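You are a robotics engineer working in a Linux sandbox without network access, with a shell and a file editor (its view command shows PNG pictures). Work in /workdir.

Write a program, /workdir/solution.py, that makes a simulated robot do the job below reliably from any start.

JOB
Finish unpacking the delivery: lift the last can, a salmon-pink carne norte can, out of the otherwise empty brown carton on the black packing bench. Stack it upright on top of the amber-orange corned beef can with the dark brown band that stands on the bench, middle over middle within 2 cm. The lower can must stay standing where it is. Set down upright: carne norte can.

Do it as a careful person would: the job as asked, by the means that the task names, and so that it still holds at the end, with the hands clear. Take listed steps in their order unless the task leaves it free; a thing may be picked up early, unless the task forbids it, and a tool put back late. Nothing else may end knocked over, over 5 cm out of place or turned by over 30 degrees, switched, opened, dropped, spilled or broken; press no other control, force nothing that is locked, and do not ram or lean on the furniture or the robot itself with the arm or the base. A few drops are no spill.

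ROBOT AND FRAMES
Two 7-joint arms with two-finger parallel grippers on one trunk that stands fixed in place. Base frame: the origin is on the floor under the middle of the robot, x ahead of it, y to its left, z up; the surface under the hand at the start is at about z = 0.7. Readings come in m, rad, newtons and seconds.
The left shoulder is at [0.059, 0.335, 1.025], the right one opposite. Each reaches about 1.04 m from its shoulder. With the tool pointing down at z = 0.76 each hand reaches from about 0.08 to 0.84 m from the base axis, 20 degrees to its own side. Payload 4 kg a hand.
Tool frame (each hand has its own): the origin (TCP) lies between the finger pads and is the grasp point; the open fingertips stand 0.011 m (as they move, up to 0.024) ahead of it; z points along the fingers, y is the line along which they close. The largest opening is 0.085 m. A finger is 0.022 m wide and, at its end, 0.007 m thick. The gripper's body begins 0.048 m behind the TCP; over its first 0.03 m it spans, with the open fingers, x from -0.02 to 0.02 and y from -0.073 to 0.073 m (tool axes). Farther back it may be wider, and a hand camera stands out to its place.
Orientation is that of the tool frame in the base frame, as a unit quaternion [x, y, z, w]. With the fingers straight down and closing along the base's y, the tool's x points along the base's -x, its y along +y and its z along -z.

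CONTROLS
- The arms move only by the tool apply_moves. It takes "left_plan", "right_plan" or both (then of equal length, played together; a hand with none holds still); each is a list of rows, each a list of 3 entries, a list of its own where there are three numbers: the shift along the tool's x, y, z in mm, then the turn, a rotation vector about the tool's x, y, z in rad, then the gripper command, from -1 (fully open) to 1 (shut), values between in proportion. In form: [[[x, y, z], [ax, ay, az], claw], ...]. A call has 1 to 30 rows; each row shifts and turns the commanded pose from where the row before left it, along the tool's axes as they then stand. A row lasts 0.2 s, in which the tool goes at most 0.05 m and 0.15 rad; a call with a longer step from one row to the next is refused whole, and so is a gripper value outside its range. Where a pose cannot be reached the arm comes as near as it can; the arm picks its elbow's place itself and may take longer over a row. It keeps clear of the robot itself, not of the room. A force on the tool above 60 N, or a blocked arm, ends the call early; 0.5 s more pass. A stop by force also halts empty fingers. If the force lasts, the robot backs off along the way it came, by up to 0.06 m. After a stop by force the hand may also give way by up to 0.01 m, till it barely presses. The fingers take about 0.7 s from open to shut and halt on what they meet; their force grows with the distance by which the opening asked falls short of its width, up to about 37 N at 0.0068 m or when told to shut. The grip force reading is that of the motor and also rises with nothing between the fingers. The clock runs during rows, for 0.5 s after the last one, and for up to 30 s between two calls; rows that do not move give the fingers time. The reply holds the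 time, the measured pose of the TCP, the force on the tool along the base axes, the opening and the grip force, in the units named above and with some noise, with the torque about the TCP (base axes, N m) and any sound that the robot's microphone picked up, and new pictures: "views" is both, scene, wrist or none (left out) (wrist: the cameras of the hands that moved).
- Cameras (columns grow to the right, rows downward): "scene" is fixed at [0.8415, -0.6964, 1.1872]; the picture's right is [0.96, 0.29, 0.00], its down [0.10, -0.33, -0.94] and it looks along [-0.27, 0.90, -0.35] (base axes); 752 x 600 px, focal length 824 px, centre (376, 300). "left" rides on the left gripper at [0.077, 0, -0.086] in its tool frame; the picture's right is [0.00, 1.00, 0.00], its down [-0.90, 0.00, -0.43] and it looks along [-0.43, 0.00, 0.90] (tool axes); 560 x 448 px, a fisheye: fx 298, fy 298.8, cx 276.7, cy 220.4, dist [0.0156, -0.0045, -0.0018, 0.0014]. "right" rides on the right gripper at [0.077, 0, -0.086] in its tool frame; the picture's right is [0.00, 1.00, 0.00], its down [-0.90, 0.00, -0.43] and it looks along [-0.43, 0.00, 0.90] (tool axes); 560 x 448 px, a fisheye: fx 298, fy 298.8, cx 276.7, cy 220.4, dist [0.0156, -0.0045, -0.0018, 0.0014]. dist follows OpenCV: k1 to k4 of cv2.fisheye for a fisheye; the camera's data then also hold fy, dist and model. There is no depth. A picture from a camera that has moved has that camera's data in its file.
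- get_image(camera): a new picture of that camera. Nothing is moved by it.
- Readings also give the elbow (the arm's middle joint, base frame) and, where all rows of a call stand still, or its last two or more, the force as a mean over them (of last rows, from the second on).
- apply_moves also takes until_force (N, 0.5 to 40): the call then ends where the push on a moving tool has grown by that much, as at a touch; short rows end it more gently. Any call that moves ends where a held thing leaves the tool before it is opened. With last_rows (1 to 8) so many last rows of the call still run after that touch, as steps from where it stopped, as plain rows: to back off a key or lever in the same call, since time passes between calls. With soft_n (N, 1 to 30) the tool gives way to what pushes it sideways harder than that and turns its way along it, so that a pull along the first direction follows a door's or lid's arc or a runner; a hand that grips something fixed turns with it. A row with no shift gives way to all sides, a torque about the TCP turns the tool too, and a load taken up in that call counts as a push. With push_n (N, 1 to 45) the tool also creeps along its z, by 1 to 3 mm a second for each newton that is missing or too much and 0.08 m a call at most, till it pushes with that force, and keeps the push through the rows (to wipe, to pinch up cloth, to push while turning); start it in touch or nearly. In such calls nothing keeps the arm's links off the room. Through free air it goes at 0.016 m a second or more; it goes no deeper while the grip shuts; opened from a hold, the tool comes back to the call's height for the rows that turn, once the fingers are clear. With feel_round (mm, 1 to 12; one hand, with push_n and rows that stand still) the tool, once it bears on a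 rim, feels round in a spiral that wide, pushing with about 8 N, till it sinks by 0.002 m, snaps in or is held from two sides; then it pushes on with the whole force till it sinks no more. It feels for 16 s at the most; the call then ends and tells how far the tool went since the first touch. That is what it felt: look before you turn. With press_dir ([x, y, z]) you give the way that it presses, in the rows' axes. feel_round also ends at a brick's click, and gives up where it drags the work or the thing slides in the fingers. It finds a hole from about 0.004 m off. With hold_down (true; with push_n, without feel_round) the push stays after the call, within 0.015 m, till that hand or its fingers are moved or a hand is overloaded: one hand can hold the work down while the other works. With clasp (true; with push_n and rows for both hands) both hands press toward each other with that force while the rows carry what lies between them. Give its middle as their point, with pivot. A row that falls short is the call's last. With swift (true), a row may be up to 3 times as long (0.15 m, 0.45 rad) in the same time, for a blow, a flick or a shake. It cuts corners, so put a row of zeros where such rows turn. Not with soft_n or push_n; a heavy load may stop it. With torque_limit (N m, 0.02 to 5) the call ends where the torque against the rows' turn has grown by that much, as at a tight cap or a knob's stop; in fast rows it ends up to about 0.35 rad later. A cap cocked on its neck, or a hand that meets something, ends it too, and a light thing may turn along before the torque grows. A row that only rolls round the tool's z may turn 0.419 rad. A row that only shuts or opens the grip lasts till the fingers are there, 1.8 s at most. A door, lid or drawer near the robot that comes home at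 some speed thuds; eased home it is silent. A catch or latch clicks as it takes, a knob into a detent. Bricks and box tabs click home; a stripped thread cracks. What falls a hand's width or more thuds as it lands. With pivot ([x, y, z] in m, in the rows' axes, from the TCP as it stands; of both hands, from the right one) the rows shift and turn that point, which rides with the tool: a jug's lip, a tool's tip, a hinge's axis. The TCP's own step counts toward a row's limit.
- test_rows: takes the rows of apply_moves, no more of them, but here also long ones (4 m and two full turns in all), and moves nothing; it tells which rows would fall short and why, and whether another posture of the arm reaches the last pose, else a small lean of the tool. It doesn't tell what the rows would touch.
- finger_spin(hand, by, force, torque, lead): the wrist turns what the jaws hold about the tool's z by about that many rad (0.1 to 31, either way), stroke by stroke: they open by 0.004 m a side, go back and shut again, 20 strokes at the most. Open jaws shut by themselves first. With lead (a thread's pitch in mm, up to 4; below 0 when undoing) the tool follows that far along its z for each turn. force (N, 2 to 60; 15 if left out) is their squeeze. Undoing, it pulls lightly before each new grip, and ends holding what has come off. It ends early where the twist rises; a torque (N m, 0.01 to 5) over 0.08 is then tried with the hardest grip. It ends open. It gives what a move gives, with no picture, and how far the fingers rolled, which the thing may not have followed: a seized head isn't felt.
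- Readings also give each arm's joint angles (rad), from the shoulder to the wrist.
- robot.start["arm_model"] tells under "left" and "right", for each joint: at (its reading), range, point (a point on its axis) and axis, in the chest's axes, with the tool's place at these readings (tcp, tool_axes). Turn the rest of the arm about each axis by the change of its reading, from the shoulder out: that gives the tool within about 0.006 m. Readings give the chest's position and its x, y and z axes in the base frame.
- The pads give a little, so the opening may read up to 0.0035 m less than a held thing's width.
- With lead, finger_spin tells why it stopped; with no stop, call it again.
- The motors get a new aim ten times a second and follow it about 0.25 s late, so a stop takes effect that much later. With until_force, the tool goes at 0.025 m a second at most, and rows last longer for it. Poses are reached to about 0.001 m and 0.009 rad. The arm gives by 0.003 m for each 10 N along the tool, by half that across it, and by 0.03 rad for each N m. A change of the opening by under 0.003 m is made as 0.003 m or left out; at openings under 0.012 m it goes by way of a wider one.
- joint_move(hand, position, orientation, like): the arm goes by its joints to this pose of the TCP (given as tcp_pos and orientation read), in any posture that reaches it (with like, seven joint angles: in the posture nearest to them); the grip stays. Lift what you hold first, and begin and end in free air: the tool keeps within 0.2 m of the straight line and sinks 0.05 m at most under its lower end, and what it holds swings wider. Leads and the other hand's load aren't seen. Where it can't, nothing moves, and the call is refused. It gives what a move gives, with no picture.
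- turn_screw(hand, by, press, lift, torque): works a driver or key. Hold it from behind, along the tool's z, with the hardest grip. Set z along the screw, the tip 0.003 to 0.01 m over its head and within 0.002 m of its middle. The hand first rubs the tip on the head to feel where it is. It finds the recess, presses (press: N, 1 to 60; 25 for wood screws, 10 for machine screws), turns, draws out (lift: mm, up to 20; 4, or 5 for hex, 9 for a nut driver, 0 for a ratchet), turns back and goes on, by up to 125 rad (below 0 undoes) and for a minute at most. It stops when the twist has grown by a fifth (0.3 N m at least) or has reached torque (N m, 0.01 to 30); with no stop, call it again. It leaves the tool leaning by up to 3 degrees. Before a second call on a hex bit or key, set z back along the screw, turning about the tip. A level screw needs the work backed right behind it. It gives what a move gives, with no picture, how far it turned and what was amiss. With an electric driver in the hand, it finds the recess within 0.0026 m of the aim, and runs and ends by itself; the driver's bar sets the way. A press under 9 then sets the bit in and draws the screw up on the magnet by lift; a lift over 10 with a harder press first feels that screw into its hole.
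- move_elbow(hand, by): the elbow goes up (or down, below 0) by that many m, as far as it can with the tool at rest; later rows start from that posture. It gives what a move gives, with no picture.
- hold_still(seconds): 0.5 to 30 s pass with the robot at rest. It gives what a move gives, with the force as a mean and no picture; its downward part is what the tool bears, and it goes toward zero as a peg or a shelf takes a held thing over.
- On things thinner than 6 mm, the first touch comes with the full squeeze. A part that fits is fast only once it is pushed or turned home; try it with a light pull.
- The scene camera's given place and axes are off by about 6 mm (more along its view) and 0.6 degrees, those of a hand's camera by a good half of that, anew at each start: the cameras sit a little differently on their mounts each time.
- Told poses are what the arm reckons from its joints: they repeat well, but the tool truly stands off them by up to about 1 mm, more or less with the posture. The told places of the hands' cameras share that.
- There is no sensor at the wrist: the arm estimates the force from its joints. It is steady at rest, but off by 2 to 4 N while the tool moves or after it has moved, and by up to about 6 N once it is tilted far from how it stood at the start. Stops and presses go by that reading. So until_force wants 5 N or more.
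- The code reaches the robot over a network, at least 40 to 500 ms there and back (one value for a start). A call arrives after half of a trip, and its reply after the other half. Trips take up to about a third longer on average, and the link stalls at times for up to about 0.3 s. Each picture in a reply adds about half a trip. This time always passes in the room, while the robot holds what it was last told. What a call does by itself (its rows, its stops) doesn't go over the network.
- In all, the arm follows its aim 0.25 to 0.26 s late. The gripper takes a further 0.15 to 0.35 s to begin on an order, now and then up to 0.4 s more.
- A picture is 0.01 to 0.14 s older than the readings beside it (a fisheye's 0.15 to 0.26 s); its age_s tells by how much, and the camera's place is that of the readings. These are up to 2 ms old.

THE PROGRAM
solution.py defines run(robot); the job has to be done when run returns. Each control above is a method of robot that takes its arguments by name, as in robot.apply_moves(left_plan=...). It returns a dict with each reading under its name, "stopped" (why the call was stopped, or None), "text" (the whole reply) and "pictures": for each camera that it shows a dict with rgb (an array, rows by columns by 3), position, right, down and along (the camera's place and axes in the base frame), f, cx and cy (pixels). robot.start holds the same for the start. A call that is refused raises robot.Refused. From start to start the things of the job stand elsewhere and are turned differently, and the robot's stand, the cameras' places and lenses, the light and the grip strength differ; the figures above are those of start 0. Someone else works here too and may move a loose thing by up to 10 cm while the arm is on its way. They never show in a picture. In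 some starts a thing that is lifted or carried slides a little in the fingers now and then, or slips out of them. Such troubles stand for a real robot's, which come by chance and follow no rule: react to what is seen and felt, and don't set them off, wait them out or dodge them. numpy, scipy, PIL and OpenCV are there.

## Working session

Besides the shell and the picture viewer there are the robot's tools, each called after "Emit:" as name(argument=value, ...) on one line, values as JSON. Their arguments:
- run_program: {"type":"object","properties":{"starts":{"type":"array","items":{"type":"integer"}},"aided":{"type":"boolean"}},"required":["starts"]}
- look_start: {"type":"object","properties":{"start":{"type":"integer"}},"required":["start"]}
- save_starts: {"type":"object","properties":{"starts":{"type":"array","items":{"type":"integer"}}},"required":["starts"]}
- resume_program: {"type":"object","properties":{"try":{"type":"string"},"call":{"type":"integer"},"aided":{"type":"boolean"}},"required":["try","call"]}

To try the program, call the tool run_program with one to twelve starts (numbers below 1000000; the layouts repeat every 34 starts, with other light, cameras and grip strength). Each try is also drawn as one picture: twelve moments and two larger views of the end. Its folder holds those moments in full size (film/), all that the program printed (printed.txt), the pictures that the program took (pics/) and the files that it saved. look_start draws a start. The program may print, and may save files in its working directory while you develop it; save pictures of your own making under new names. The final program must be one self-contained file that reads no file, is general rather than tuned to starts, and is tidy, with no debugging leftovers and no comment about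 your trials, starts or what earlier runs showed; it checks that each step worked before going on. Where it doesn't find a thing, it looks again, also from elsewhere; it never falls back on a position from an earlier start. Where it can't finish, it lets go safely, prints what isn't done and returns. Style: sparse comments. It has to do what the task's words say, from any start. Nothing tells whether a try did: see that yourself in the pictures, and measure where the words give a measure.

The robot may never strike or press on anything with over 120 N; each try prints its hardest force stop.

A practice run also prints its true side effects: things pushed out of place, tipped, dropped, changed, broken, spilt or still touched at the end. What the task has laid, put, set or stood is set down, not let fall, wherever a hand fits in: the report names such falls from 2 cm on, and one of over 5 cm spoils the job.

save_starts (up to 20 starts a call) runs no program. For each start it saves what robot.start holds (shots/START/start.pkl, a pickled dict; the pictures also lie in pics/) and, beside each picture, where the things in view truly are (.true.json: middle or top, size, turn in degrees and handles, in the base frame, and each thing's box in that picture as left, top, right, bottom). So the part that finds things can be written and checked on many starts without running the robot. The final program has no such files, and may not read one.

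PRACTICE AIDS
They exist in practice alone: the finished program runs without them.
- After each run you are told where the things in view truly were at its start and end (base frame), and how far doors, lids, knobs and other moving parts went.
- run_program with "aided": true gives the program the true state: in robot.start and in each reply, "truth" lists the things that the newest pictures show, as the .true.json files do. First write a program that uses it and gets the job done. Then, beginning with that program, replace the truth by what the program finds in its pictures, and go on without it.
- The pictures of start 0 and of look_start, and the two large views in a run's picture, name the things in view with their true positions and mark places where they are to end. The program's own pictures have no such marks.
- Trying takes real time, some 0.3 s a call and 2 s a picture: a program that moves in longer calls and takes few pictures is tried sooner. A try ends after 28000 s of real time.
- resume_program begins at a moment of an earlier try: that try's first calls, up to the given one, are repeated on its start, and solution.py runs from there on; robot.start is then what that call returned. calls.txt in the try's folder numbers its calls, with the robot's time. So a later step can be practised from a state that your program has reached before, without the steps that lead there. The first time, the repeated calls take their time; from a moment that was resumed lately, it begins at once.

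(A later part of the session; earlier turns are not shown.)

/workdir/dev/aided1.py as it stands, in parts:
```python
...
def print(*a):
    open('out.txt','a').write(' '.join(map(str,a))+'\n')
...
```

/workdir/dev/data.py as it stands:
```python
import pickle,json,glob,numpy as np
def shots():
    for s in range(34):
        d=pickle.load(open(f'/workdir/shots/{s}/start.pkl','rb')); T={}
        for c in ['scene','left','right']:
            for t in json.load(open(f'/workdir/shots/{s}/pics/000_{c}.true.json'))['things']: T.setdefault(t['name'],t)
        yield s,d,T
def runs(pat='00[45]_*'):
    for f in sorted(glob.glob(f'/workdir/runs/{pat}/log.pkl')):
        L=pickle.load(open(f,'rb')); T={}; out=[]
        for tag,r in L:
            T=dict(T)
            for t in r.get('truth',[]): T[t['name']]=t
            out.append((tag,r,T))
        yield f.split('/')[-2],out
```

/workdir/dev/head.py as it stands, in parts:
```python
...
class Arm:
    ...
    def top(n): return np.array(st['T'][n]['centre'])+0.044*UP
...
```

View /workdir/dev/m0.png

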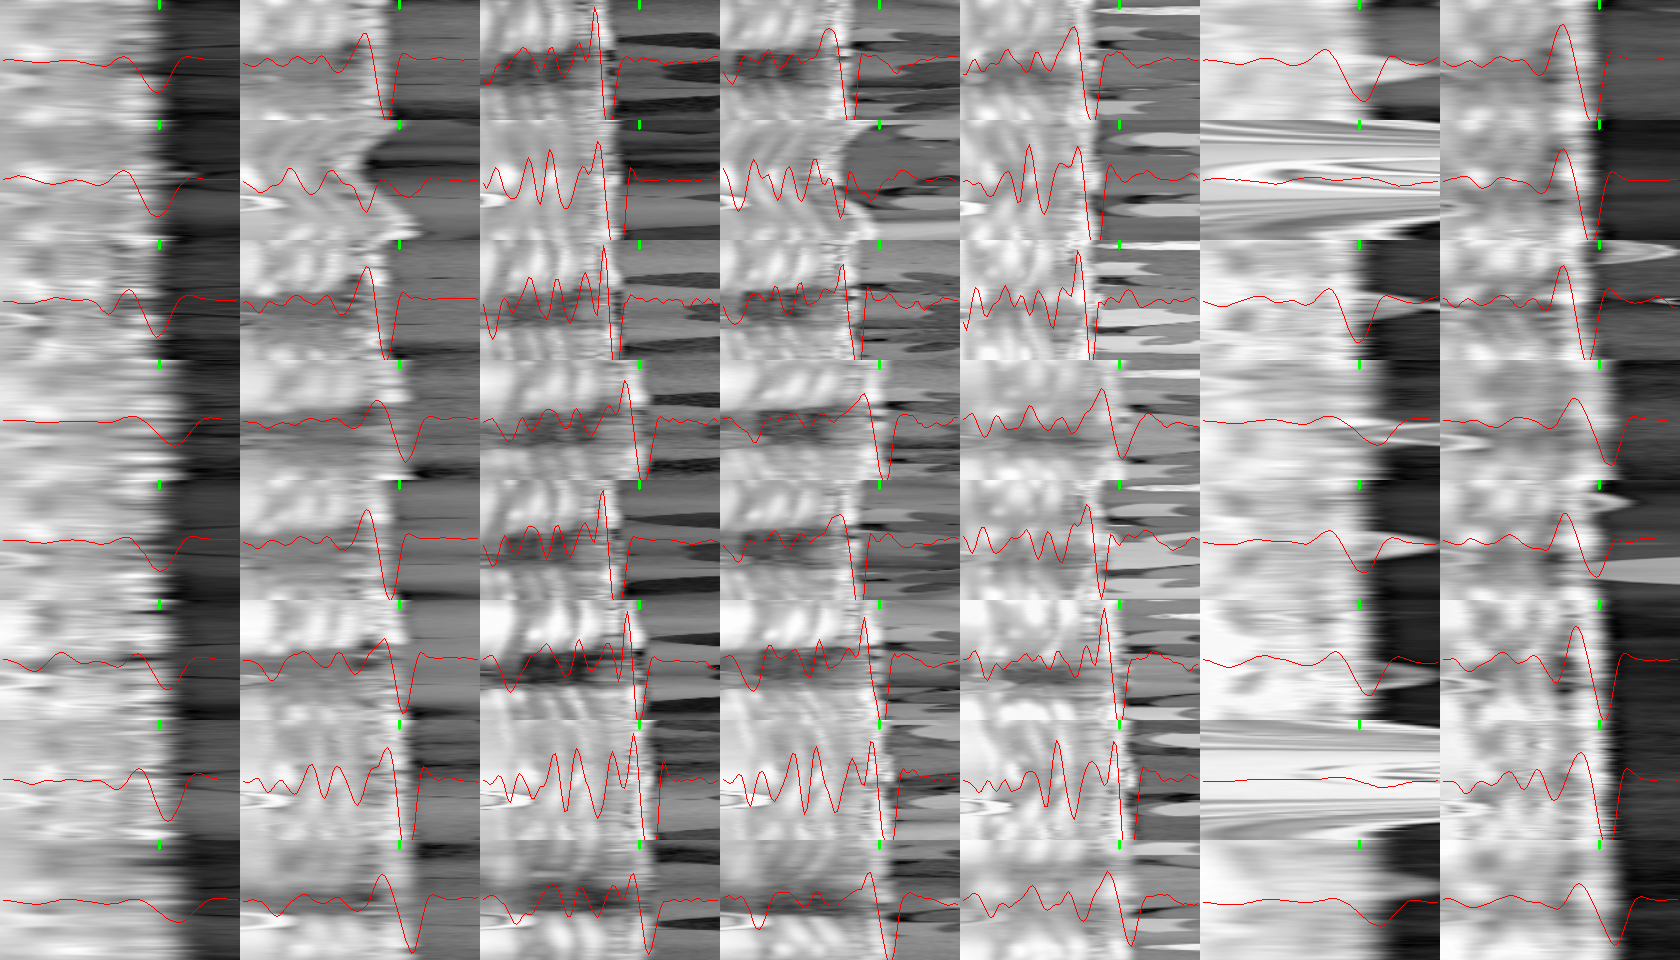

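```bash
cd /workdir; cat > dev/p1_base.py <<'E'
"""Lift the carne norte can out of its carton and stack it on the corned beef can."""
import itertools

import cv2
import numpy as np
from scipy.ndimage import maximum_filter
from scipy.optimize import least_squares
from scipy.spatial.transform import Rotation

HANDS = ("left", "right")
SIDE = {"left": 1, "right": -1}
UP = np.array([0.0, 0.0, 1.0])
BENCH = 0.7
RADIUS, HEIGHT = 0.0263, 0.088
NEST = 0.004
WIDEST = 0.085
CAMERA = np.array([0.077, 0.0, -0.086])


# ---------------------------------------------------------------- geometry

def unit(v):
    v = np.asarray(v, float)
    return v / np.linalg.norm(v, axis=-1, keepdims=True)


def turn(vector):
    return Rotation.from_rotvec(vector).as_matrix()


def level(angle):
    return np.stack([np.cos(angle), np.sin(angle), np.zeros_like(angle)], -1)


def heading(v):
    return np.arctan2(v[1], v[0])


def apart(a, b):
    return np.linalg.norm((np.asarray(a) - b)[..., :2], axis=-1)


def grid(*axes):
    return np.array(list(itertools.product(*axes)), float)


def tool_axes(yaw, tilt):
    """Fingers lean from straight down toward yaw and close level; the camera rides on top."""
    z = np.sin(tilt) * level(yaw) - np.cos(tilt) * UP
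    y = level(yaw - np.pi / 2)
    return np.column_stack([np.cross(y, z), y, z])


def hand_parts(opening):
    """Convex parts of the hand, each as spheres (x, y, z, radius) in the tool frame."""
    half, tip = opening / 2, 0.024 - 0.013 * (opening / WIDEST) ** 2
    parts = [
        grid([0], [0], np.arange(-0.125, -0.33, -0.008), [0.038]),
        grid([-0.02, 0.02], [-0.038, 0.038], [-0.068, -0.105], [0]),
        grid([-0.056, -0.035], [-0.018, 0.018], [-0.128, -0.116, -0.104, -0.092], [0]),
        grid([0.072, 0.099], [-0.014, 0.014], [-0.12, -0.092], [0]),
        grid([0.045, 0.08], [-0.047, 0.047], [-0.17, -0.143], [0]),
    ]
    links = [(half, tip - 0.04), (half + 0.031, tip - 0.048), (0.07, -0.095), (0.012, -0.075)]
    for s in (-1, 1):
        parts.append(grid([-0.011, 0.011], [s * half, s * (half + 0.009)], [tip, tip - 0.02, tip - 0.04], [0]))
        parts.append(np.array([(x, s * y, z, 0) for x in (-0.018, 0.018) for y, z in links]))
    return parts


def tool_pose(reading, hand):
    return np.array(reading[hand + "_tcp_pos"]), Rotation.from_quat(reading[hand + "_orientation"]).as_matrix()


E
cat > dev/p2_view.py <<'E'
# ---------------------------------------------------------------- pictures

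class Camera:
    """What is learnt about one camera: its colour cast and how it truly sits on its mount."""

    def __init__(self):
        self.gain = None
        self.shift, self.twist = np.zeros(3), np.zeros(3)


class View:
    def __init__(self, name, picture, reading, camera):
        self.name, self.lens, self.camera = name, picture, camera
        self.told_place = np.array(picture["position"], float)
        self.told_axes = np.column_stack([picture["right"], picture["down"], picture["along"]])
        rgb = picture["rgb"].astype(np.float32)
        self.free = self.unhidden(rgb.shape[:2], reading)
        if camera.gain is None:
            bench = grid(np.arange(0.35, 0.7, 0.01), np.arange(-0.2, 0.3, 0.01), [BENCH])
            seen = self.read(cv2.blur(rgb, (5, 5)), bench)[self.sees(bench)] + 1
            camera.gain = np.median(seen.mean(1, keepdims=True) / seen, 0) if len(seen) > 30 else np.ones(3)
        self.rgb = rgb * camera.gain.astype(np.float32)
        self.log = np.log(self.rgb + 12)
        self.grey = np.log(self.rgb.mean(2) + 12)

    @property
    def place(self):
        return self.told_place + self.told_axes @ self.camera.shift

    @property
    def axes(self):
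        return self.told_axes @ turn(self.camera.twist)

    def project(self, points):
        lens = self.lens
        x, y, z = np.moveaxis((points - self.place) @ self.axes, -1, 0)
        if lens.get("model") == "fisheye":
            r = np.hypot(x, y) + 1e-9
            angle = np.minimum(np.arctan2(r, z), 1.7)
            scale = angle * np.polyval([*lens["dist"][::-1], 1], angle ** 2) / r
        else:
            scale = 1 / np.maximum(z, 0.01)
        return np.stack([lens["cx"] + lens["f"] * x * scale, lens["cy"] + lens.get("fy", lens["f"]) * y * scale], -1)

    def read(self, image, points):
        pixels = self.project(points).reshape(-1, 2).astype(np.float32)
        block = np.pad(pixels, ((0, -len(pixels) % 1024), (0, 0))).reshape(-1, 1024, 2)
        values = cv2.remap(image, block, None, cv2.INTER_LINEAR).reshape(-1, *image.shape[2:])
        return values[:len(pixels)].reshape(points.shape[:-1] + image.shape[2:])

    def sees(self, points):
        return self.read(self.free, points) > 0.9

    def pixel(self, point):
        return np.linalg.norm(point - self.place) / self.lens["f"]

    def unhidden(self, shape, reading):
        free = np.zeros(shape, np.float32)
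        free[3:-3, 3:-3] = 1
        if self.lens.get("model") == "fisheye":
            v, u = np.indices(shape)
            free[np.hypot(u - self.lens["cx"], v - self.lens["cy"]) > 1.05 * self.lens["f"]] = 0
        for hand in HANDS:
            p, axes = tool_pose(reading, hand)
            parts = hand_parts(reading[hand + "_grip_width"])
            for part in parts[1:2] + parts[5:] if hand == self.name else parts:
                corners = part[:, None, :3] + part[:, None, 3:] * np.vstack([np.eye(3), -np.eye(3)])
                points = p + corners.reshape(-1, 3) @ axes.T
                points = points[(points - self.place) @ self.axes[:, 2] > 0]
                if len(points) > 2:
                    cv2.fillConvexPoly(free, cv2.convexHull(self.project(points).astype(np.int32)), 0)
        return free


def ring_peaks(view, centre, half, step, radii, floor):
    """Round bright outlines on the level plane through centre, best first, as (score, middle, radius)."""
    offsets = np.arange(-half, half, step)
    points = centre + np.stack([*np.meshgrid(offsets, offsets, indexing="ij"), np.zeros((len(offsets),) * 2)], -1)
    smooth = cv2.GaussianBlur(view.grey, (0, 0), max(0.6, 0.7 * step / view.pixel(centre)))
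    gx, gy = np.gradient(view.read(smooth, points), step / 0.001)
    free = cv2.erode(view.sees(points).astype(np.float32), np.ones((3, 3)))
    weight = free / (np.hypot(gx, gy) + 0.06)
    scores = []
    for radius in radii:
        n = int(radius / step) + 3
        x, y = np.mgrid[-n:n + 1, -n:n + 1]
        r = np.hypot(x, y) + 1e-9
        ring = np.exp(-((r - radius / step) / 0.9) ** 2)
        ring /= ring.sum()
        edge = cv2.filter2D(gx * weight, -1, -ring * x / r) + cv2.filter2D(gy * weight, -1, -ring * y / r)
        scores.append(edge / np.maximum(cv2.filter2D(free, -1, ring), 0.75))
    best, which = np.max(scores, 0), np.argmax(scores, 0)
    peaks = np.argwhere((best == maximum_filter(best, int(0.03 / step))) & (best > floor))
    found = [(best[i, j], points[i, j], radii[which[i, j]]) for i, j in peaks]
    return sorted(found, key=lambda f: -f[0])


def fit_rim(view, middle, radius):
    """Fit the lid's outer edge; gives its middle in space, ranged by its size, and the share of edge that fits."""
    spokes = level(np.arange(96) * np.pi / 48)
    pixel = view.pixel(middle)
    for window in (0.0015 + 1.5 * pixel, 0.0005 + 1.5 * pixel, 0.0003 + 1.2 * pixel):
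        rs = radius + np.linspace(-1, 1, 31) * window
        points = middle + spokes[:, None] * rs[:, None]
        reach = spokes[:, None] * 0.7 * pixel
        drop = view.read(view.grey, points - reach) - view.read(view.grey, points + reach)
        drop = cv2.GaussianBlur((drop + np.roll(drop, 1, 0) + np.roll(drop, -1, 0)) / 3, (7, 1), 0)
        at, strength = drop.argmax(1), drop.max(1)
        good = view.sees(points[:, 15]) & (strength > 0.04) & (at > 0) & (at < 30)
        if good.sum() < 30:
            return None, 0.0
        design = np.column_stack([spokes[good, :2], np.ones(good.sum())])
        weight = base = np.minimum(strength[good], 0.3)
        for _ in range(6):
            fit = np.linalg.lstsq(design * weight[:, None], rs[at[good]] * weight, rcond=None)[0]
            miss = (design @ fit - rs[at[good]]) / (0.0002 + 0.5 * pixel)
            weight = base / (1 + miss ** 2)
        middle, radius = middle + np.append(fit[:2], 0), fit[2]
    size = radius - 0.35 * pixel
    return view.place + (middle - view.place) * RADIUS / size, (np.abs(miss) < 1.2).sum() / len(spokes)


def lid_near(view, guess, within=0.015):
    """The middle of a level lid that lies about at guess, or None."""
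    if not view.sees(guess + 0.02 * level(np.arange(6.0))).any():
        return None
    spread = max(0.002, RADIUS * 0.02 / np.linalg.norm(guess - view.place))
    radii = RADIUS + np.arange(-spread, spread + 0.001, 0.001)
    peaks = [p for p in ring_peaks(view, guess, within + 0.04, 0.001, radii, 0.25) if apart(p[1], guess) < within]
    if not peaks:
        return None
    middle, share = fit_rim(view, *peaks[0][1:])
    return middle if share > 0.5 else None


def on_level(view, point, z):
    return view.place + (point - view.place) * (z - view.place[2]) / (point[2] - view.place[2])


E
cat > dev/t3.py <<'E'
import sys,time; sys.path.insert(0,'dev')
from data import *
exec(open('dev/p1_base.py').read()+open('dev/p2_view.py').read())
tiles=[]
for n,L in runs():
    cams={k:Camera() for k in ['left','right','scene']}
    print(n)
    for tag,r,T in L:
        if tag not in ['start','survey']: continue
        for c,p in r['pictures'].items():
            t0=time.time(); v=View(c,p,r,cams[c])
            pk=ring_peaks(v,np.array([0.65,0,0.79]),0.6,0.002,[0.025,0.027,0.029],0.3)
            out=[]
            for s,m,rad in pk[:6]:
                q,sh=fit_rim(v,m,rad)
                nm=[k[:4] for k,t in T.items() if k.endswith(' can') and apart(t['centre'],m)<0.025 and t['centre'][2]<0.8]
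                out.append('%s %.2f/%.2f/%d'%(nm[0] if nm else '??',s,sh,0 if q is None else (q[2]-0.79)*1000))
            if n[-2:] in ['t0','t1','28','25','35']: print('  ',tag,c,'%.2fs'%(time.time()-t0),' | '.join(out))
    if len(tiles)<3 and len(L)>=16:
        tag,r,T=L[[3,9,12][len(tiles)]]; c=[k for k in r['pictures'] if k!='scene'][0]
        v=View(c,r['pictures'][c],r,cams[c]); tiles.append(np.clip(v.rgb*1.3+(1-v.free[...,None])*[60,0,60],0,255).astype(np.uint8))
cv2.imwrite('dev/m0.png',np.hstack(tiles)[...,::-1])
E
python3 dev/t3.py
```

```text
004_start0
   start scene 0.18s corn 0.65/0.69/14 | ?? 0.60/0.80/16 | toma 0.48/0.93/9 | ?? 0.40/0.58/23 | ?? 0.35/0.68/-67 | toma 0.34/0.70/-22
   start right 0.16s ?? 0.55/0.46/-28 | corn 0.52/0.80/-1 | toma 0.50/0.79/-2 | ?? 0.34/0.31/26 | ?? 0.34/0.32/-9 | ?? 0.33/0.00/0
   start left 0.15s mack 0.49/0.98/7 | ?? 0.41/0.57/-70 | ?? 0.36/0.39/4 | ?? 0.35/0.29/31 | ?? 0.34/0.42/-41 | ?? 0.33/0.54/-90
   survey scene 0.14s corn 0.65/0.72/15 | ?? 0.61/0.81/16 | toma 0.51/0.93/9 | ?? 0.40/0.65/21 | toma 0.34/0.70/-22 | ?? 0.33/0.71/-67
   survey left 0.15s corn 0.73/0.93/15 | carn 0.65/0.99/23 | ?? 0.44/0.40/-20 | ?? 0.40/0.36/-45 | ?? 0.39/0.41/-53 | corn 0.38/0.68/-61
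   survey scene 0.14s corn 0.65/0.72/14 | ?? 0.61/0.80/15 | toma 0.50/0.88/8 | ?? 0.40/0.62/22 | toma 0.35/0.69/-21 | ?? 0.34/0.67/-67
   survey right 0.14s corn 0.70/1.00/6 | carn 0.68/1.00/9 | toma 0.54/0.89/-4 | ?? 0.40/0.73/-76 | ?? 0.35/0.34/-15 | ?? 0.34/0.29/15
004_start1
   start scene 0.15s corn 0.59/0.90/14 | carn 0.59/0.96/6 | toma 0.45/0.85/4 | mack 0.43/0.72/15 | ?? 0.36/0.35/57 | ?? 0.32/0.64/-30
   start right 0.14s corn 0.61/0.84/26 | ?? 0.54/0.80/-53 | toma 0.49/0.72/21 | ?? 0.37/0.52/-43 | ?? 0.32/0.42/-154 | ?? 0.31/0.29/35
   start left 0.15s corn 0.70/1.00/-1 | mack 0.43/0.77/-11 | ?? 0.42/0.64/-90 | ?? 0.38/0.43/-22 | ?? 0.37/0.62/-90 | ?? 0.36/0.49/-67
   survey scene 0.14s carn 0.59/0.93/7 | corn 0.58/0.86/13 | toma 0.45/0.86/4 | mack 0.43/0.75/11 | ?? 0.36/0.38/56 | ?? 0.32/0.61/-30
   survey left 0.14s corn 0.67/0.99/-5 | carn 0.67/1.00/0 | mack 0.57/0.94/-4 | ?? 0.43/0.48/-1 | ?? 0.41/0.52/44 | ?? 0.38/0.35/21
   survey scene 0.13s carn 0.59/0.92/6 | corn 0.58/0.90/11 | mack 0.43/0.75/17 | toma 0.43/0.85/4 | ?? 0.35/0.35/53 | ?? 0.32/0.61/-30
   survey right 0.14s carn 0.66/0.93/38 | corn 0.64/0.94/30 | toma 0.55/0.94/29 | ?? 0.33/0.62/-42 | ?? 0.33/0.31/-47 | ?? 0.32/0.57/-17
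005_start10
005_start16
005_start2
005_start25
   start scene 0.14s carn 0.71/1.00/6 | corn 0.65/0.93/0 | toma 0.63/0.94/0 | ?? 0.60/0.99/8 | ?? 0.45/0.68/-79 | ?? 0.39/0.69/-88
   start right 0.14s corn 0.71/1.00/0 | toma 0.49/0.72/1 | ?? 0.37/0.58/-80 | ?? 0.33/0.39/-28 | ?? 0.33/0.38/9 | ?? 0.33/0.38/-33
   start left 0.14s corn 0.50/0.83/7 | ?? 0.49/1.00/6 | ?? 0.43/0.67/-79 | ?? 0.37/0.33/28 | ?? 0.37/0.44/-42 | ?? 0.37/0.52/-45
   survey scene 0.13s carn 0.71/1.00/6 | corn 0.65/0.97/0 | toma 0.63/0.93/0 | ?? 0.45/0.67/-79 | ?? 0.38/0.49/41 | ?? 0.36/0.34/-31
   survey left 0.14s carn 0.67/0.96/16 | ?? 0.47/0.50/-42 | ?? 0.40/0.46/-99 | ?? 0.40/0.38/-48 | ?? 0.38/0.31/33 | ?? 0.37/0.42/-83
   survey scene 0.13s carn 0.71/1.00/6 | corn 0.64/0.94/0 | toma 0.60/0.76/3 | ?? 0.45/0.69/-80 | ?? 0.38/0.48/48 | ?? 0.36/0.39/-26
   survey right 0.14s carn 0.69/0.98/11 | corn 0.64/0.98/0 | toma 0.61/1.00/0 | ?? 0.37/0.61/-83 | ?? 0.35/0.00/0 | ?? 0.35/0.33/-10
005_start27
005_start28
   start scene 0.15s toma 0.61/0.84/1 | carn 0.60/0.90/8 | corn 0.60/0.76/10 | mack 0.42/0.69/10 | ?? 0.33/0.48/-51 | ?? 0.33/0.67/-72
   start right 0.14s corn 0.68/0.98/5 | toma 0.61/0.96/0 | ?? 0.39/0.30/25 | ?? 0.34/0.47/-38 | ?? 0.33/0.00/0 | ?? 0.32/0.27/-36
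   start left 0.14s corn 0.69/1.00/-1 | mack 0.62/0.98/-1 | ?? 0.40/0.43/-23 | ?? 0.38/0.64/-80 | ?? 0.36/0.00/0 | ?? 0.34/0.28/-37
   survey scene 0.14s toma 0.61/0.85/1 | carn 0.60/0.90/8 | corn 0.59/0.76/12 | mack 0.42/0.71/11 | ?? 0.32/0.47/-51 | ?? 0.32/0.66/-74
   survey left 0.14s corn 0.71/1.00/1 | carn 0.62/0.94/9 | ?? 0.39/0.39/14 | ?? 0.36/0.67/-72 | ?? 0.35/0.50/-57 | ?? 0.35/0.28/-42
   survey scene 0.14s toma 0.61/0.89/0 | carn 0.60/0.91/7 | corn 0.59/0.72/12 | mack 0.42/0.71/11 | ?? 0.32/0.67/-73 | ?? 0.32/0.46/-52
   survey right 0.14s carn 0.69/0.92/13 | toma 0.62/0.88/6 | corn 0.59/0.62/18 | ?? 0.42/0.65/-73 | ?? 0.37/0.35/-87 | ?? 0.36/0.36/-57
005_start35
   start scene 0.14s corn 0.60/0.92/13 | carn 0.59/0.95/7 | toma 0.51/0.99/1 | ?? 0.42/0.68/11 | ?? 0.40/0.67/-33 | ?? 0.40/0.67/-77
   start right 0.14s corn 0.63/0.82/21 | ?? 0.51/0.68/-60 | toma 0.48/0.59/14 | ?? 0.36/0.34/-48 | ?? 0.34/0.48/-43 | ?? 0.32/0.43/-41
   start left 0.14s corn 0.70/1.00/7 | ?? 0.55/0.99/2 | ?? 0.48/0.64/-78 | ?? 0.37/0.45/-86 | ?? 0.36/0.35/21 | ?? 0.35/0.55/-84
   survey scene 0.14s corn 0.60/0.90/14 | carn 0.59/0.94/7 | toma 0.51/0.98/1 | ?? 0.42/0.68/13 | ?? 0.40/0.66/-33 | ?? 0.39/0.70/-77
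   survey left 0.14s carn 0.70/1.00/14 | corn 0.69/0.98/4 | ?? 0.60/0.98/1 | ?? 0.39/0.50/-91 | ?? 0.39/0.50/16 | ?? 0.37/0.43/60
   survey scene 0.13s carn 0.60/0.96/7 | corn 0.59/0.90/14 | toma 0.50/0.99/1 | ?? 0.43/0.70/11 | ?? 0.40/0.65/-32 | ?? 0.39/0.69/-77
   survey right 0.14s corn 0.64/0.91/28 | toma 0.62/1.00/20 | carn 0.61/0.69/38 | ?? 0.32/0.00/0 | ?? 0.30/0.61/-56
005_start5
005_start6
005_start7
```

View /workdir/dev/m0.png

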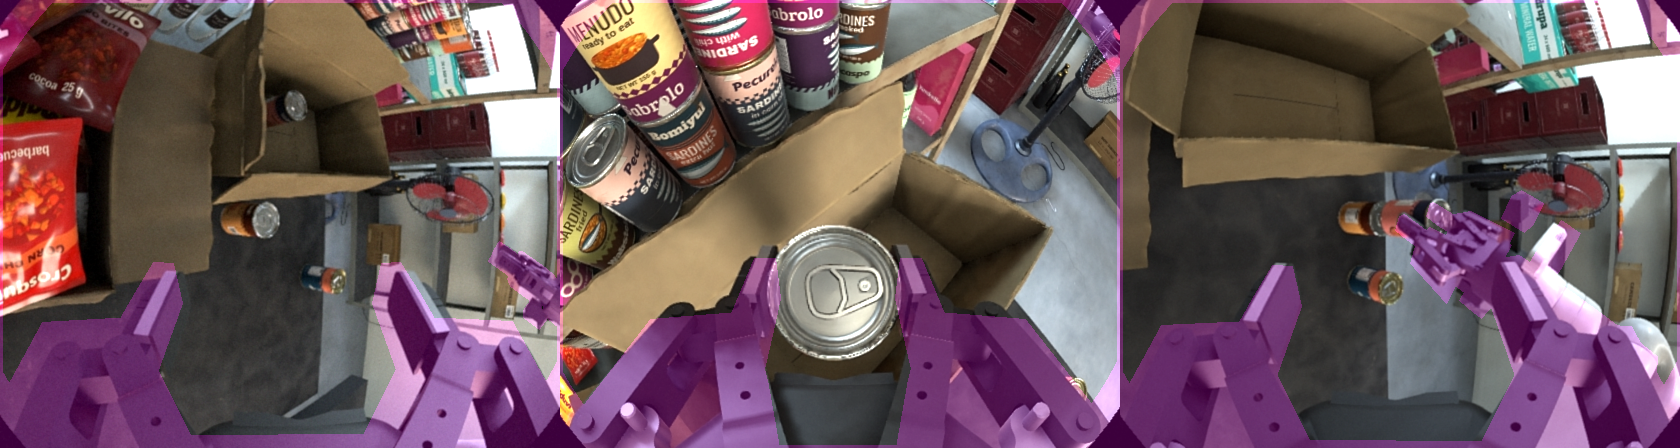

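```bash
cd /workdir; sed -i 's/grid(\[-0.02, 0.02\], \[-0.038, 0.038\], \[-0.068, -0.105\], \[0\])/grid([-0.02, 0.02], [-0.038, 0.038], [-0.05, -0.105], [0])/' dev/p1_base.py; cat > dev/t4.py <<'E'
import sys,time; sys.path.insert(0,'dev')
from data import *
exec(open('dev/p1_base.py').read()+open('dev/p2_view.py').read())
items=[(s,[('start',r,T)]) for s,r,T in shots()]+[(n,L[:4]) for n,L in runs()]
S={};tiles={};G=[]
for n,L in items:
    cams={k:Camera() for k in ['left','right','scene']}
    for tag,r,T in L:
        for c,p in r['pictures'].items():
            if c=='scene' and tag!='start': continue
            v=View(c,p,r,cams[c]); G.append(cams[c].gain)
            for k in ['carne norte can','corned beef can','tomato sardine can','mackerel can']:
                if k not in T: continue
                if k[:2]=='ca' and (tag=='start' and not (c=='scene' and v.place[2]>1.5)): continue
                top=np.array(T[k]['centre'])+[0,0,.044]; q=lid_near(v,top)
                if q is None: continue
                top=on_level(v,q,top[2]); d=v.place-top
                if np.hypot(*d[:2])<0.3*d[2]: continue
                P=top+RADIUS*level(heading(d)+np.linspace(-.9,.9,20))[None]-np.linspace(0,.088,44)[:,None,None]*UP
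                if v.sees(P).mean()<0.9: continue
                im=v.read(v.rgb,P); tiles.setdefault(k,[]).append(np.clip(im,0,255).astype(np.uint8))
                hsv=cv2.cvtColor(im/255,cv2.COLOR_RGB2HSV); hsv[...,0]=(hsv[...,0]+90)%360-90
                b=hsv[18:40].reshape(-1,3); b=b[b[:,1]>=np.median(b[:,1])]
                S.setdefault(k,[]).append([*np.median(hsv[4:9].reshape(-1,3),0),*np.median(b,0)])
np.set_printoptions(suppress=True,precision=2,linewidth=150)
print('gain',np.min(G,0),np.max(G,0))
for k,v in S.items():
    v=np.array(v); v=np.c_[v,v[:,2]/v[:,5]]; print(k,len(v)); print(np.percentile(v,[0,5,50,95,100],axis=0))
rows=[]
for k,t in tiles.items():
    t=(t+[t[0]*0]*80)[:80]; rows+=[np.hstack(t[:40]),np.hstack(t[40:])]
cv2.imwrite('dev/m0.png',cv2.resize(np.vstack(rows),None,fx=2,fy=2)[...,::-1])
E
python3 dev/t4.py
```

```text
gain [0.89 0.97 0.8 ] [1.38 1.03 1.12]
corned beef can 133
[[11.    0.15  0.09 22.19  0.51  0.21  0.18]
 [13.22  0.29  0.12 23.72  0.55  0.24  0.29]
 [15.74  0.72  0.26 28.79  0.64  0.48  0.46]
 [25.99  0.83  0.4  31.1   0.72  0.82  0.95]
 [31.91  0.84  0.6  32.09  0.74  0.94  1.2 ]]
tomato sardine can 106
[[ 12.53   0.3    0.23 191.01   0.17   0.1    1.48]
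 [ 13.07   0.47   0.38 197.62   0.2    0.13   2.14]
 [ 14.57   0.57   0.65 203.68   0.56   0.21   3.04]
 [ 17.89   0.63   0.85 206.73   0.73   0.35   3.82]
 [204.8    0.66   0.89 208.61   0.76   0.4    4.23]]
mackerel can 30
[[ 14.84   0.61   0.33  36.49   0.05   0.25   0.79]
 [ 14.89   0.62   0.34  38.52   0.05   0.29   0.8 ]
 [ 15.69   0.72   0.49  54.59   0.08   0.56   1.05]
 [ 16.89   0.76   0.7  142.18   0.15   0.7    1.15]
 [ 16.99   0.78   0.71 149.74   0.18   0.77   1.47]]
carne norte can 31
[[ -7.37   0.08   0.03  11.18   0.46   0.13   0.2 ]
 [  1.05   0.13   0.06  11.7    0.54   0.13   0.28]
 [ 17.34   0.16   0.11  13.74   0.62   0.2    0.56]
 [ 52.43   0.31   0.17  25.49   0.7    0.32   0.85]
 [209.07   0.39   0.21  35.38   0.75   0.41   1.09]]
```

View /workdir/dev/m0.png

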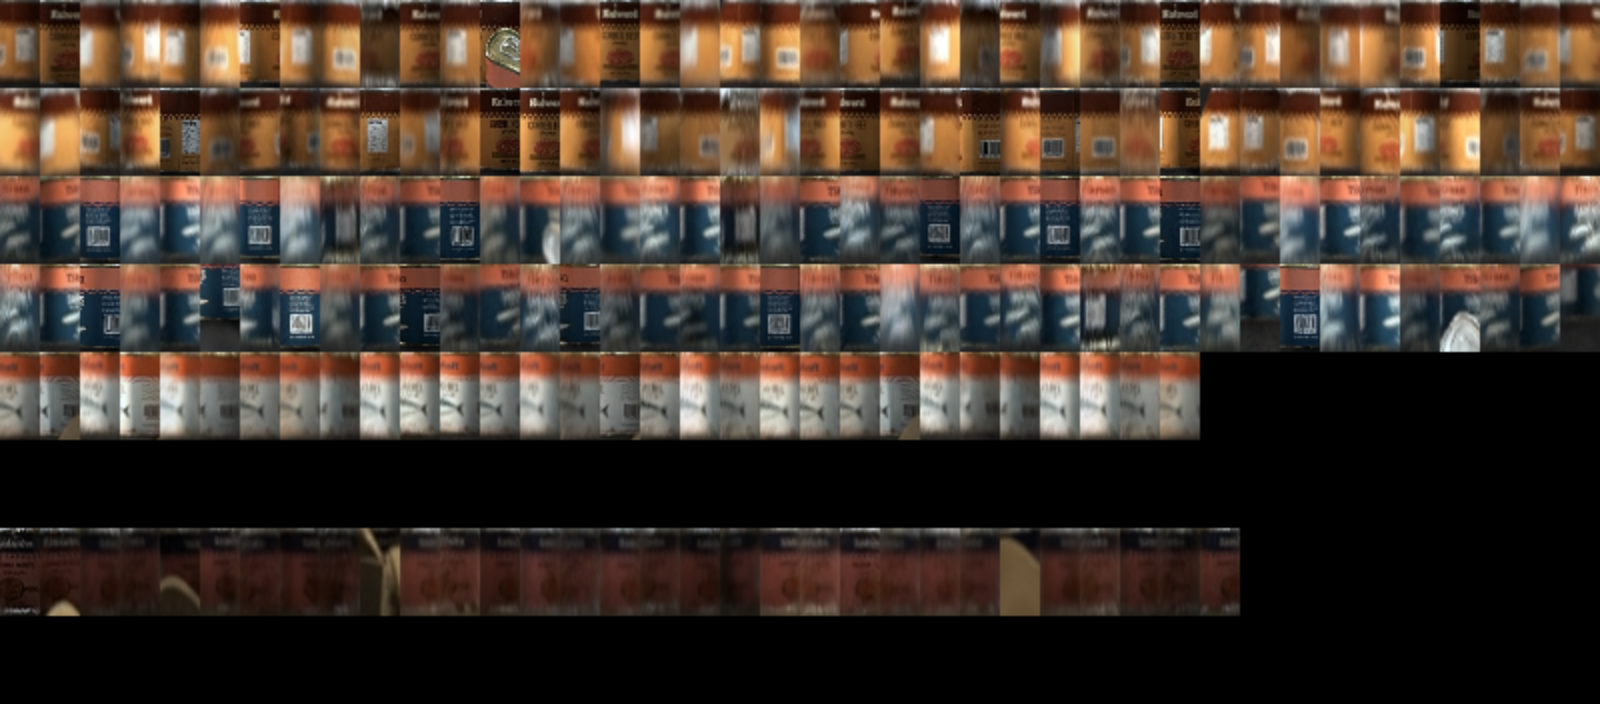

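```bash
cd /workdir; cat > dev/p3_cans.py <<'E'
def hue_saturation_value(rgb):
    hsv = cv2.cvtColor(rgb.reshape(1, -1, 3) / 255, cv2.COLOR_RGB2HSV).reshape(rgb.shape)
    return (hsv[..., 0] + 90) % 360 - 90, hsv[..., 1], hsv[..., 2]


def read_label(view, top):
    """'beef', 'carne' or 'other' for the can that stands under this lid; None if its side is not in view."""
    toward = view.place - top
    side = top + RADIUS * level(heading(toward) + np.linspace(-0.9, 0.9, 20))
    band, body = (side - np.linspace(*span, 12)[:, None, None] * UP for span in ((0.008, 0.017), (0.036, 0.078)))
    seen = view.sees(body)
    if np.linalg.norm(toward[:2]) < 0.3 * toward[2] or seen.mean() < 0.6:
        return None
    hue, saturation, value = (c[seen] for c in hue_saturation_value(view.read(view.rgb, body)))
    vivid = saturation >= np.median(saturation)
    hue, saturation, value = (np.median(c[vivid]) for c in (hue, saturation, value))
    band_value = np.percentile(hue_saturation_value(view.read(view.rgb, band))[2], 35)
    if saturation > 0.38 and band_value < 0.85 * value:
        if -5 < hue < 18:
            return "carne"
        if 20 < hue < 35 and saturation > 0.5:
            return "beef"
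    return "other"


class Can:
    """A can standing in one place, with every sighting of its lid there."""

    def __init__(self, top):
        self.top, self.sightings, self.votes = top, [], []
        self.gone = False

    def add(self, view, point):
        self.sightings.append((view, (point - view.place) @ view.axes))
        self.votes.append(read_label(view, on_level(view, point, self.top[2])))

    def share(self, kind):
        return self.votes.count(kind) / (len(self.votes) - self.votes.count(None) + 0.5)


def adjust(cameras, cans):
    """Solve for the cameras' true mounts and the cans' places from all sightings."""
    names = list(cameras)
    rows = [(names.index(view.name), k, view.told_place, view.told_axes, seen, view.lens["f"])
            for k, can in enumerate(cans) for view, seen in can.sightings]
    if not rows:
        return
    which, lid, place, axes, seen, focal = (np.array(column) for column in zip(*rows))
    distance = np.linalg.norm(seen, axis=1)
    blur = distance / focal / RADIUS
    spread = np.array([[0.003, 0.003, 0.005, 0.005, 0.005, 0.005, 0.5]]) * [[1.8 if n == "scene" else 1] for n in names]
    tops = np.array([can.top for can in cans])

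    def unpack(x):
        return x[:spread.size].reshape(spread.shape) * spread, tops + x[spread.size:].reshape(-1, 3) / 1000

    def misses(x):
        mount, lids = unpack(x)
        local = np.einsum("ni,nij->nj", lids[lid] - place, axes) - mount[which, :3]
        local -= np.cross(mount[which, 3:6], local)
        far = np.linalg.norm(local, axis=1)
        aside = (local / far[:, None] - unit(seen)) * (distance / (0.0003 + 0.25 * distance / focal))[:, None]
        along = (far / distance - 1 - mount[which, 6] * blur) / (0.004 + 0.3 * blur)
        each = np.column_stack([aside, along])
        each /= (1 + (each ** 2).sum(1, keepdims=True) / 8) ** 0.4
        return np.concatenate([each.ravel(), x[:spread.size], (lids[:, 2] - BENCH - HEIGHT) / 0.008])

    mount, lids = unpack(least_squares(misses, np.zeros(spread.size + tops.size), max_nfev=40).x)
    for name, m in zip(names, mount):
        cameras[name].shift, cameras[name].twist, cameras[name].bleed = m[:3], m[3:6], m[6]
    for can, top in zip(cans, lids):
        can.top = top


def standing_lids(view):
    """Lids at the height of a can that stands on the bench or in the carton."""
    found = []
    for _, middle, radius in ring_peaks(view, np.array([0.65, 0, BENCH + HEIGHT]), 0.7, 0.002,
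                                        [0.025, 0.027, 0.029], 0.4)[:8]:
        point, share = fit_rim(view, middle, radius)
        if share > 0.6 and -0.05 < (point[2] - middle[2]) / (view.place[2] - middle[2]) < 0.12:
            found.append(point)
    return found


E
cat > dev/t5.py <<'E'
import sys,time; sys.path.insert(0,'dev')
from data import *
exec(''.join(open('dev/'+f).read() for f in ['p1_base.py','p2_view.py','p3_cans.py']))
np.set_printoptions(suppress=True,precision=1,linewidth=170)
for n,L in runs(*sys.argv[1:]):
    cams={k:Camera() for k in ['left','right','scene']}; cans=[]
    D={t:(r,T) for t,r,T in L}; h='left' if D['shut'][0]['left_grip_width']<0.06 else 'right'
    out=[]
    for tag,r,T in L:
        if tag=='down': break
        for c,p in r['pictures'].items():
            if c=='scene' and tag!='start': continue
            v=View(c,p,r,cams[c])
            for q in standing_lids(v):
                t=on_level(v,q,0.79); m=[k for k in cans if apart(k.top,t)<0.025]
                if not m: cans.append(Can(t)); m=cans[-1:]
                m[0].add(v,q)
        t0=time.time(); adjust(cams,cans); dt=time.time()-t0
        if tag in('watch','above','near'):
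            for k in ['carne norte can']+['corned beef can']*(tag=='near'):
                top=np.array(T[k]['centre'])+[0,0,.044]; c=min(cans,key=lambda c:apart(c.top,top)); out.append(str((c.top-top)*1000))
    r,T=D['down']; v=View(h,r['pictures'][h],r,cams[h]); top=np.array(T['carne norte can']['centre'])+[0,0,.044]; q=lid_near(v,top)
    q=v.place+(q-v.place)*(1+cams[h].bleed*v.pixel(q)/RADIUS)
    print(n,h,*out,'down',(q-top)*1000,cams[h].shift*1000,np.degrees(cams[h].twist),'%.2f %.1fs'%(cams[h].bleed,dt))
    print('      ',[(c.top[:2].round(2).tolist(),''.join((v or '-')[0] for v in c.votes)) for c in cans])
E
python3 dev/t5.py
```

```text
004_start0 right [-1.7  0.2  2.3] [-0.8 -0.1  1.8] [-0.6 -0.   1.3] [-0.7 -0.8  0.3] down [-0.5 -2.3 -5.7] [-0.4  0.3 -6.8] [-0.   0.1  0.1] 0.31 0.0s
       [([0.69, 0.02], 'bbbb'), ([0.88, -0.04], 'occc--'), ([0.56, -0.18], 'oo-'), ([0.69, 0.02], 'b'), ([0.52, 0.5], 'o')]
004_start1 left [ 1.3  1.4 -0.9] [ 1.1  1.  -0.5] [ 1.1  0.9 -0.3] [-0.1  0.8  0.8] down [ 1.8  0.6 -0.1] [ 0.1  4.8 -9.5] [-0.   0.3  0.2] 0.24 0.0s
       [([0.62, 0.15], 'bbb-bb'), ([0.93, 0.01], 'occ--'), ([0.61, -0.13], 'oo--'), ([0.57, 0.54], 'ooo')]
005_start10 right [-1.4  0.9  0.1] [-0.5  1.2 -1.4] [-0.4  1.2 -2. ] [ 0.  -0.3 -0.6] down [-0.4  0.9 -2.8] [3.1 3.6 3.5] [-0.1  0.1  0.3] 0.23 0.0s
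       [([0.88, -0.14], '-cc--'), ([0.47, 0.08], 'bbbbb'), ([0.56, -0.28], '-oo'), ([0.51, 0.39], 'oo-'), ([1.02, -0.37], 'o')]
005_start16 right [0.2 2.  1.1] [ 1.1  1.2 -0.1] [ 1.1  1.2 -0.2] [ 1.4  0.5 -1.3] down [ 1.3 -0.5 -5.9] [ 0.1 -1.5 -4.4] [-0.1  0.1  0.3] 0.21 0.0s
       [([0.67, -0.16], 'bbb-'), ([0.88, -0.04], 'occc--'), ([0.56, -0.18], 'oo-'), ([0.51, 0.49], 'o')]Traceback (most recent call last):
  File "/workdir/dev/t5.py", line 23, in <module>
    q=v.place+(q-v.place)*(1+cams[h].bleed*v.pixel(q)/RADIUS)
               ~^~~~~~~~
TypeError: unsupported operand type(s) for -: 'NoneType' and 'float'
```

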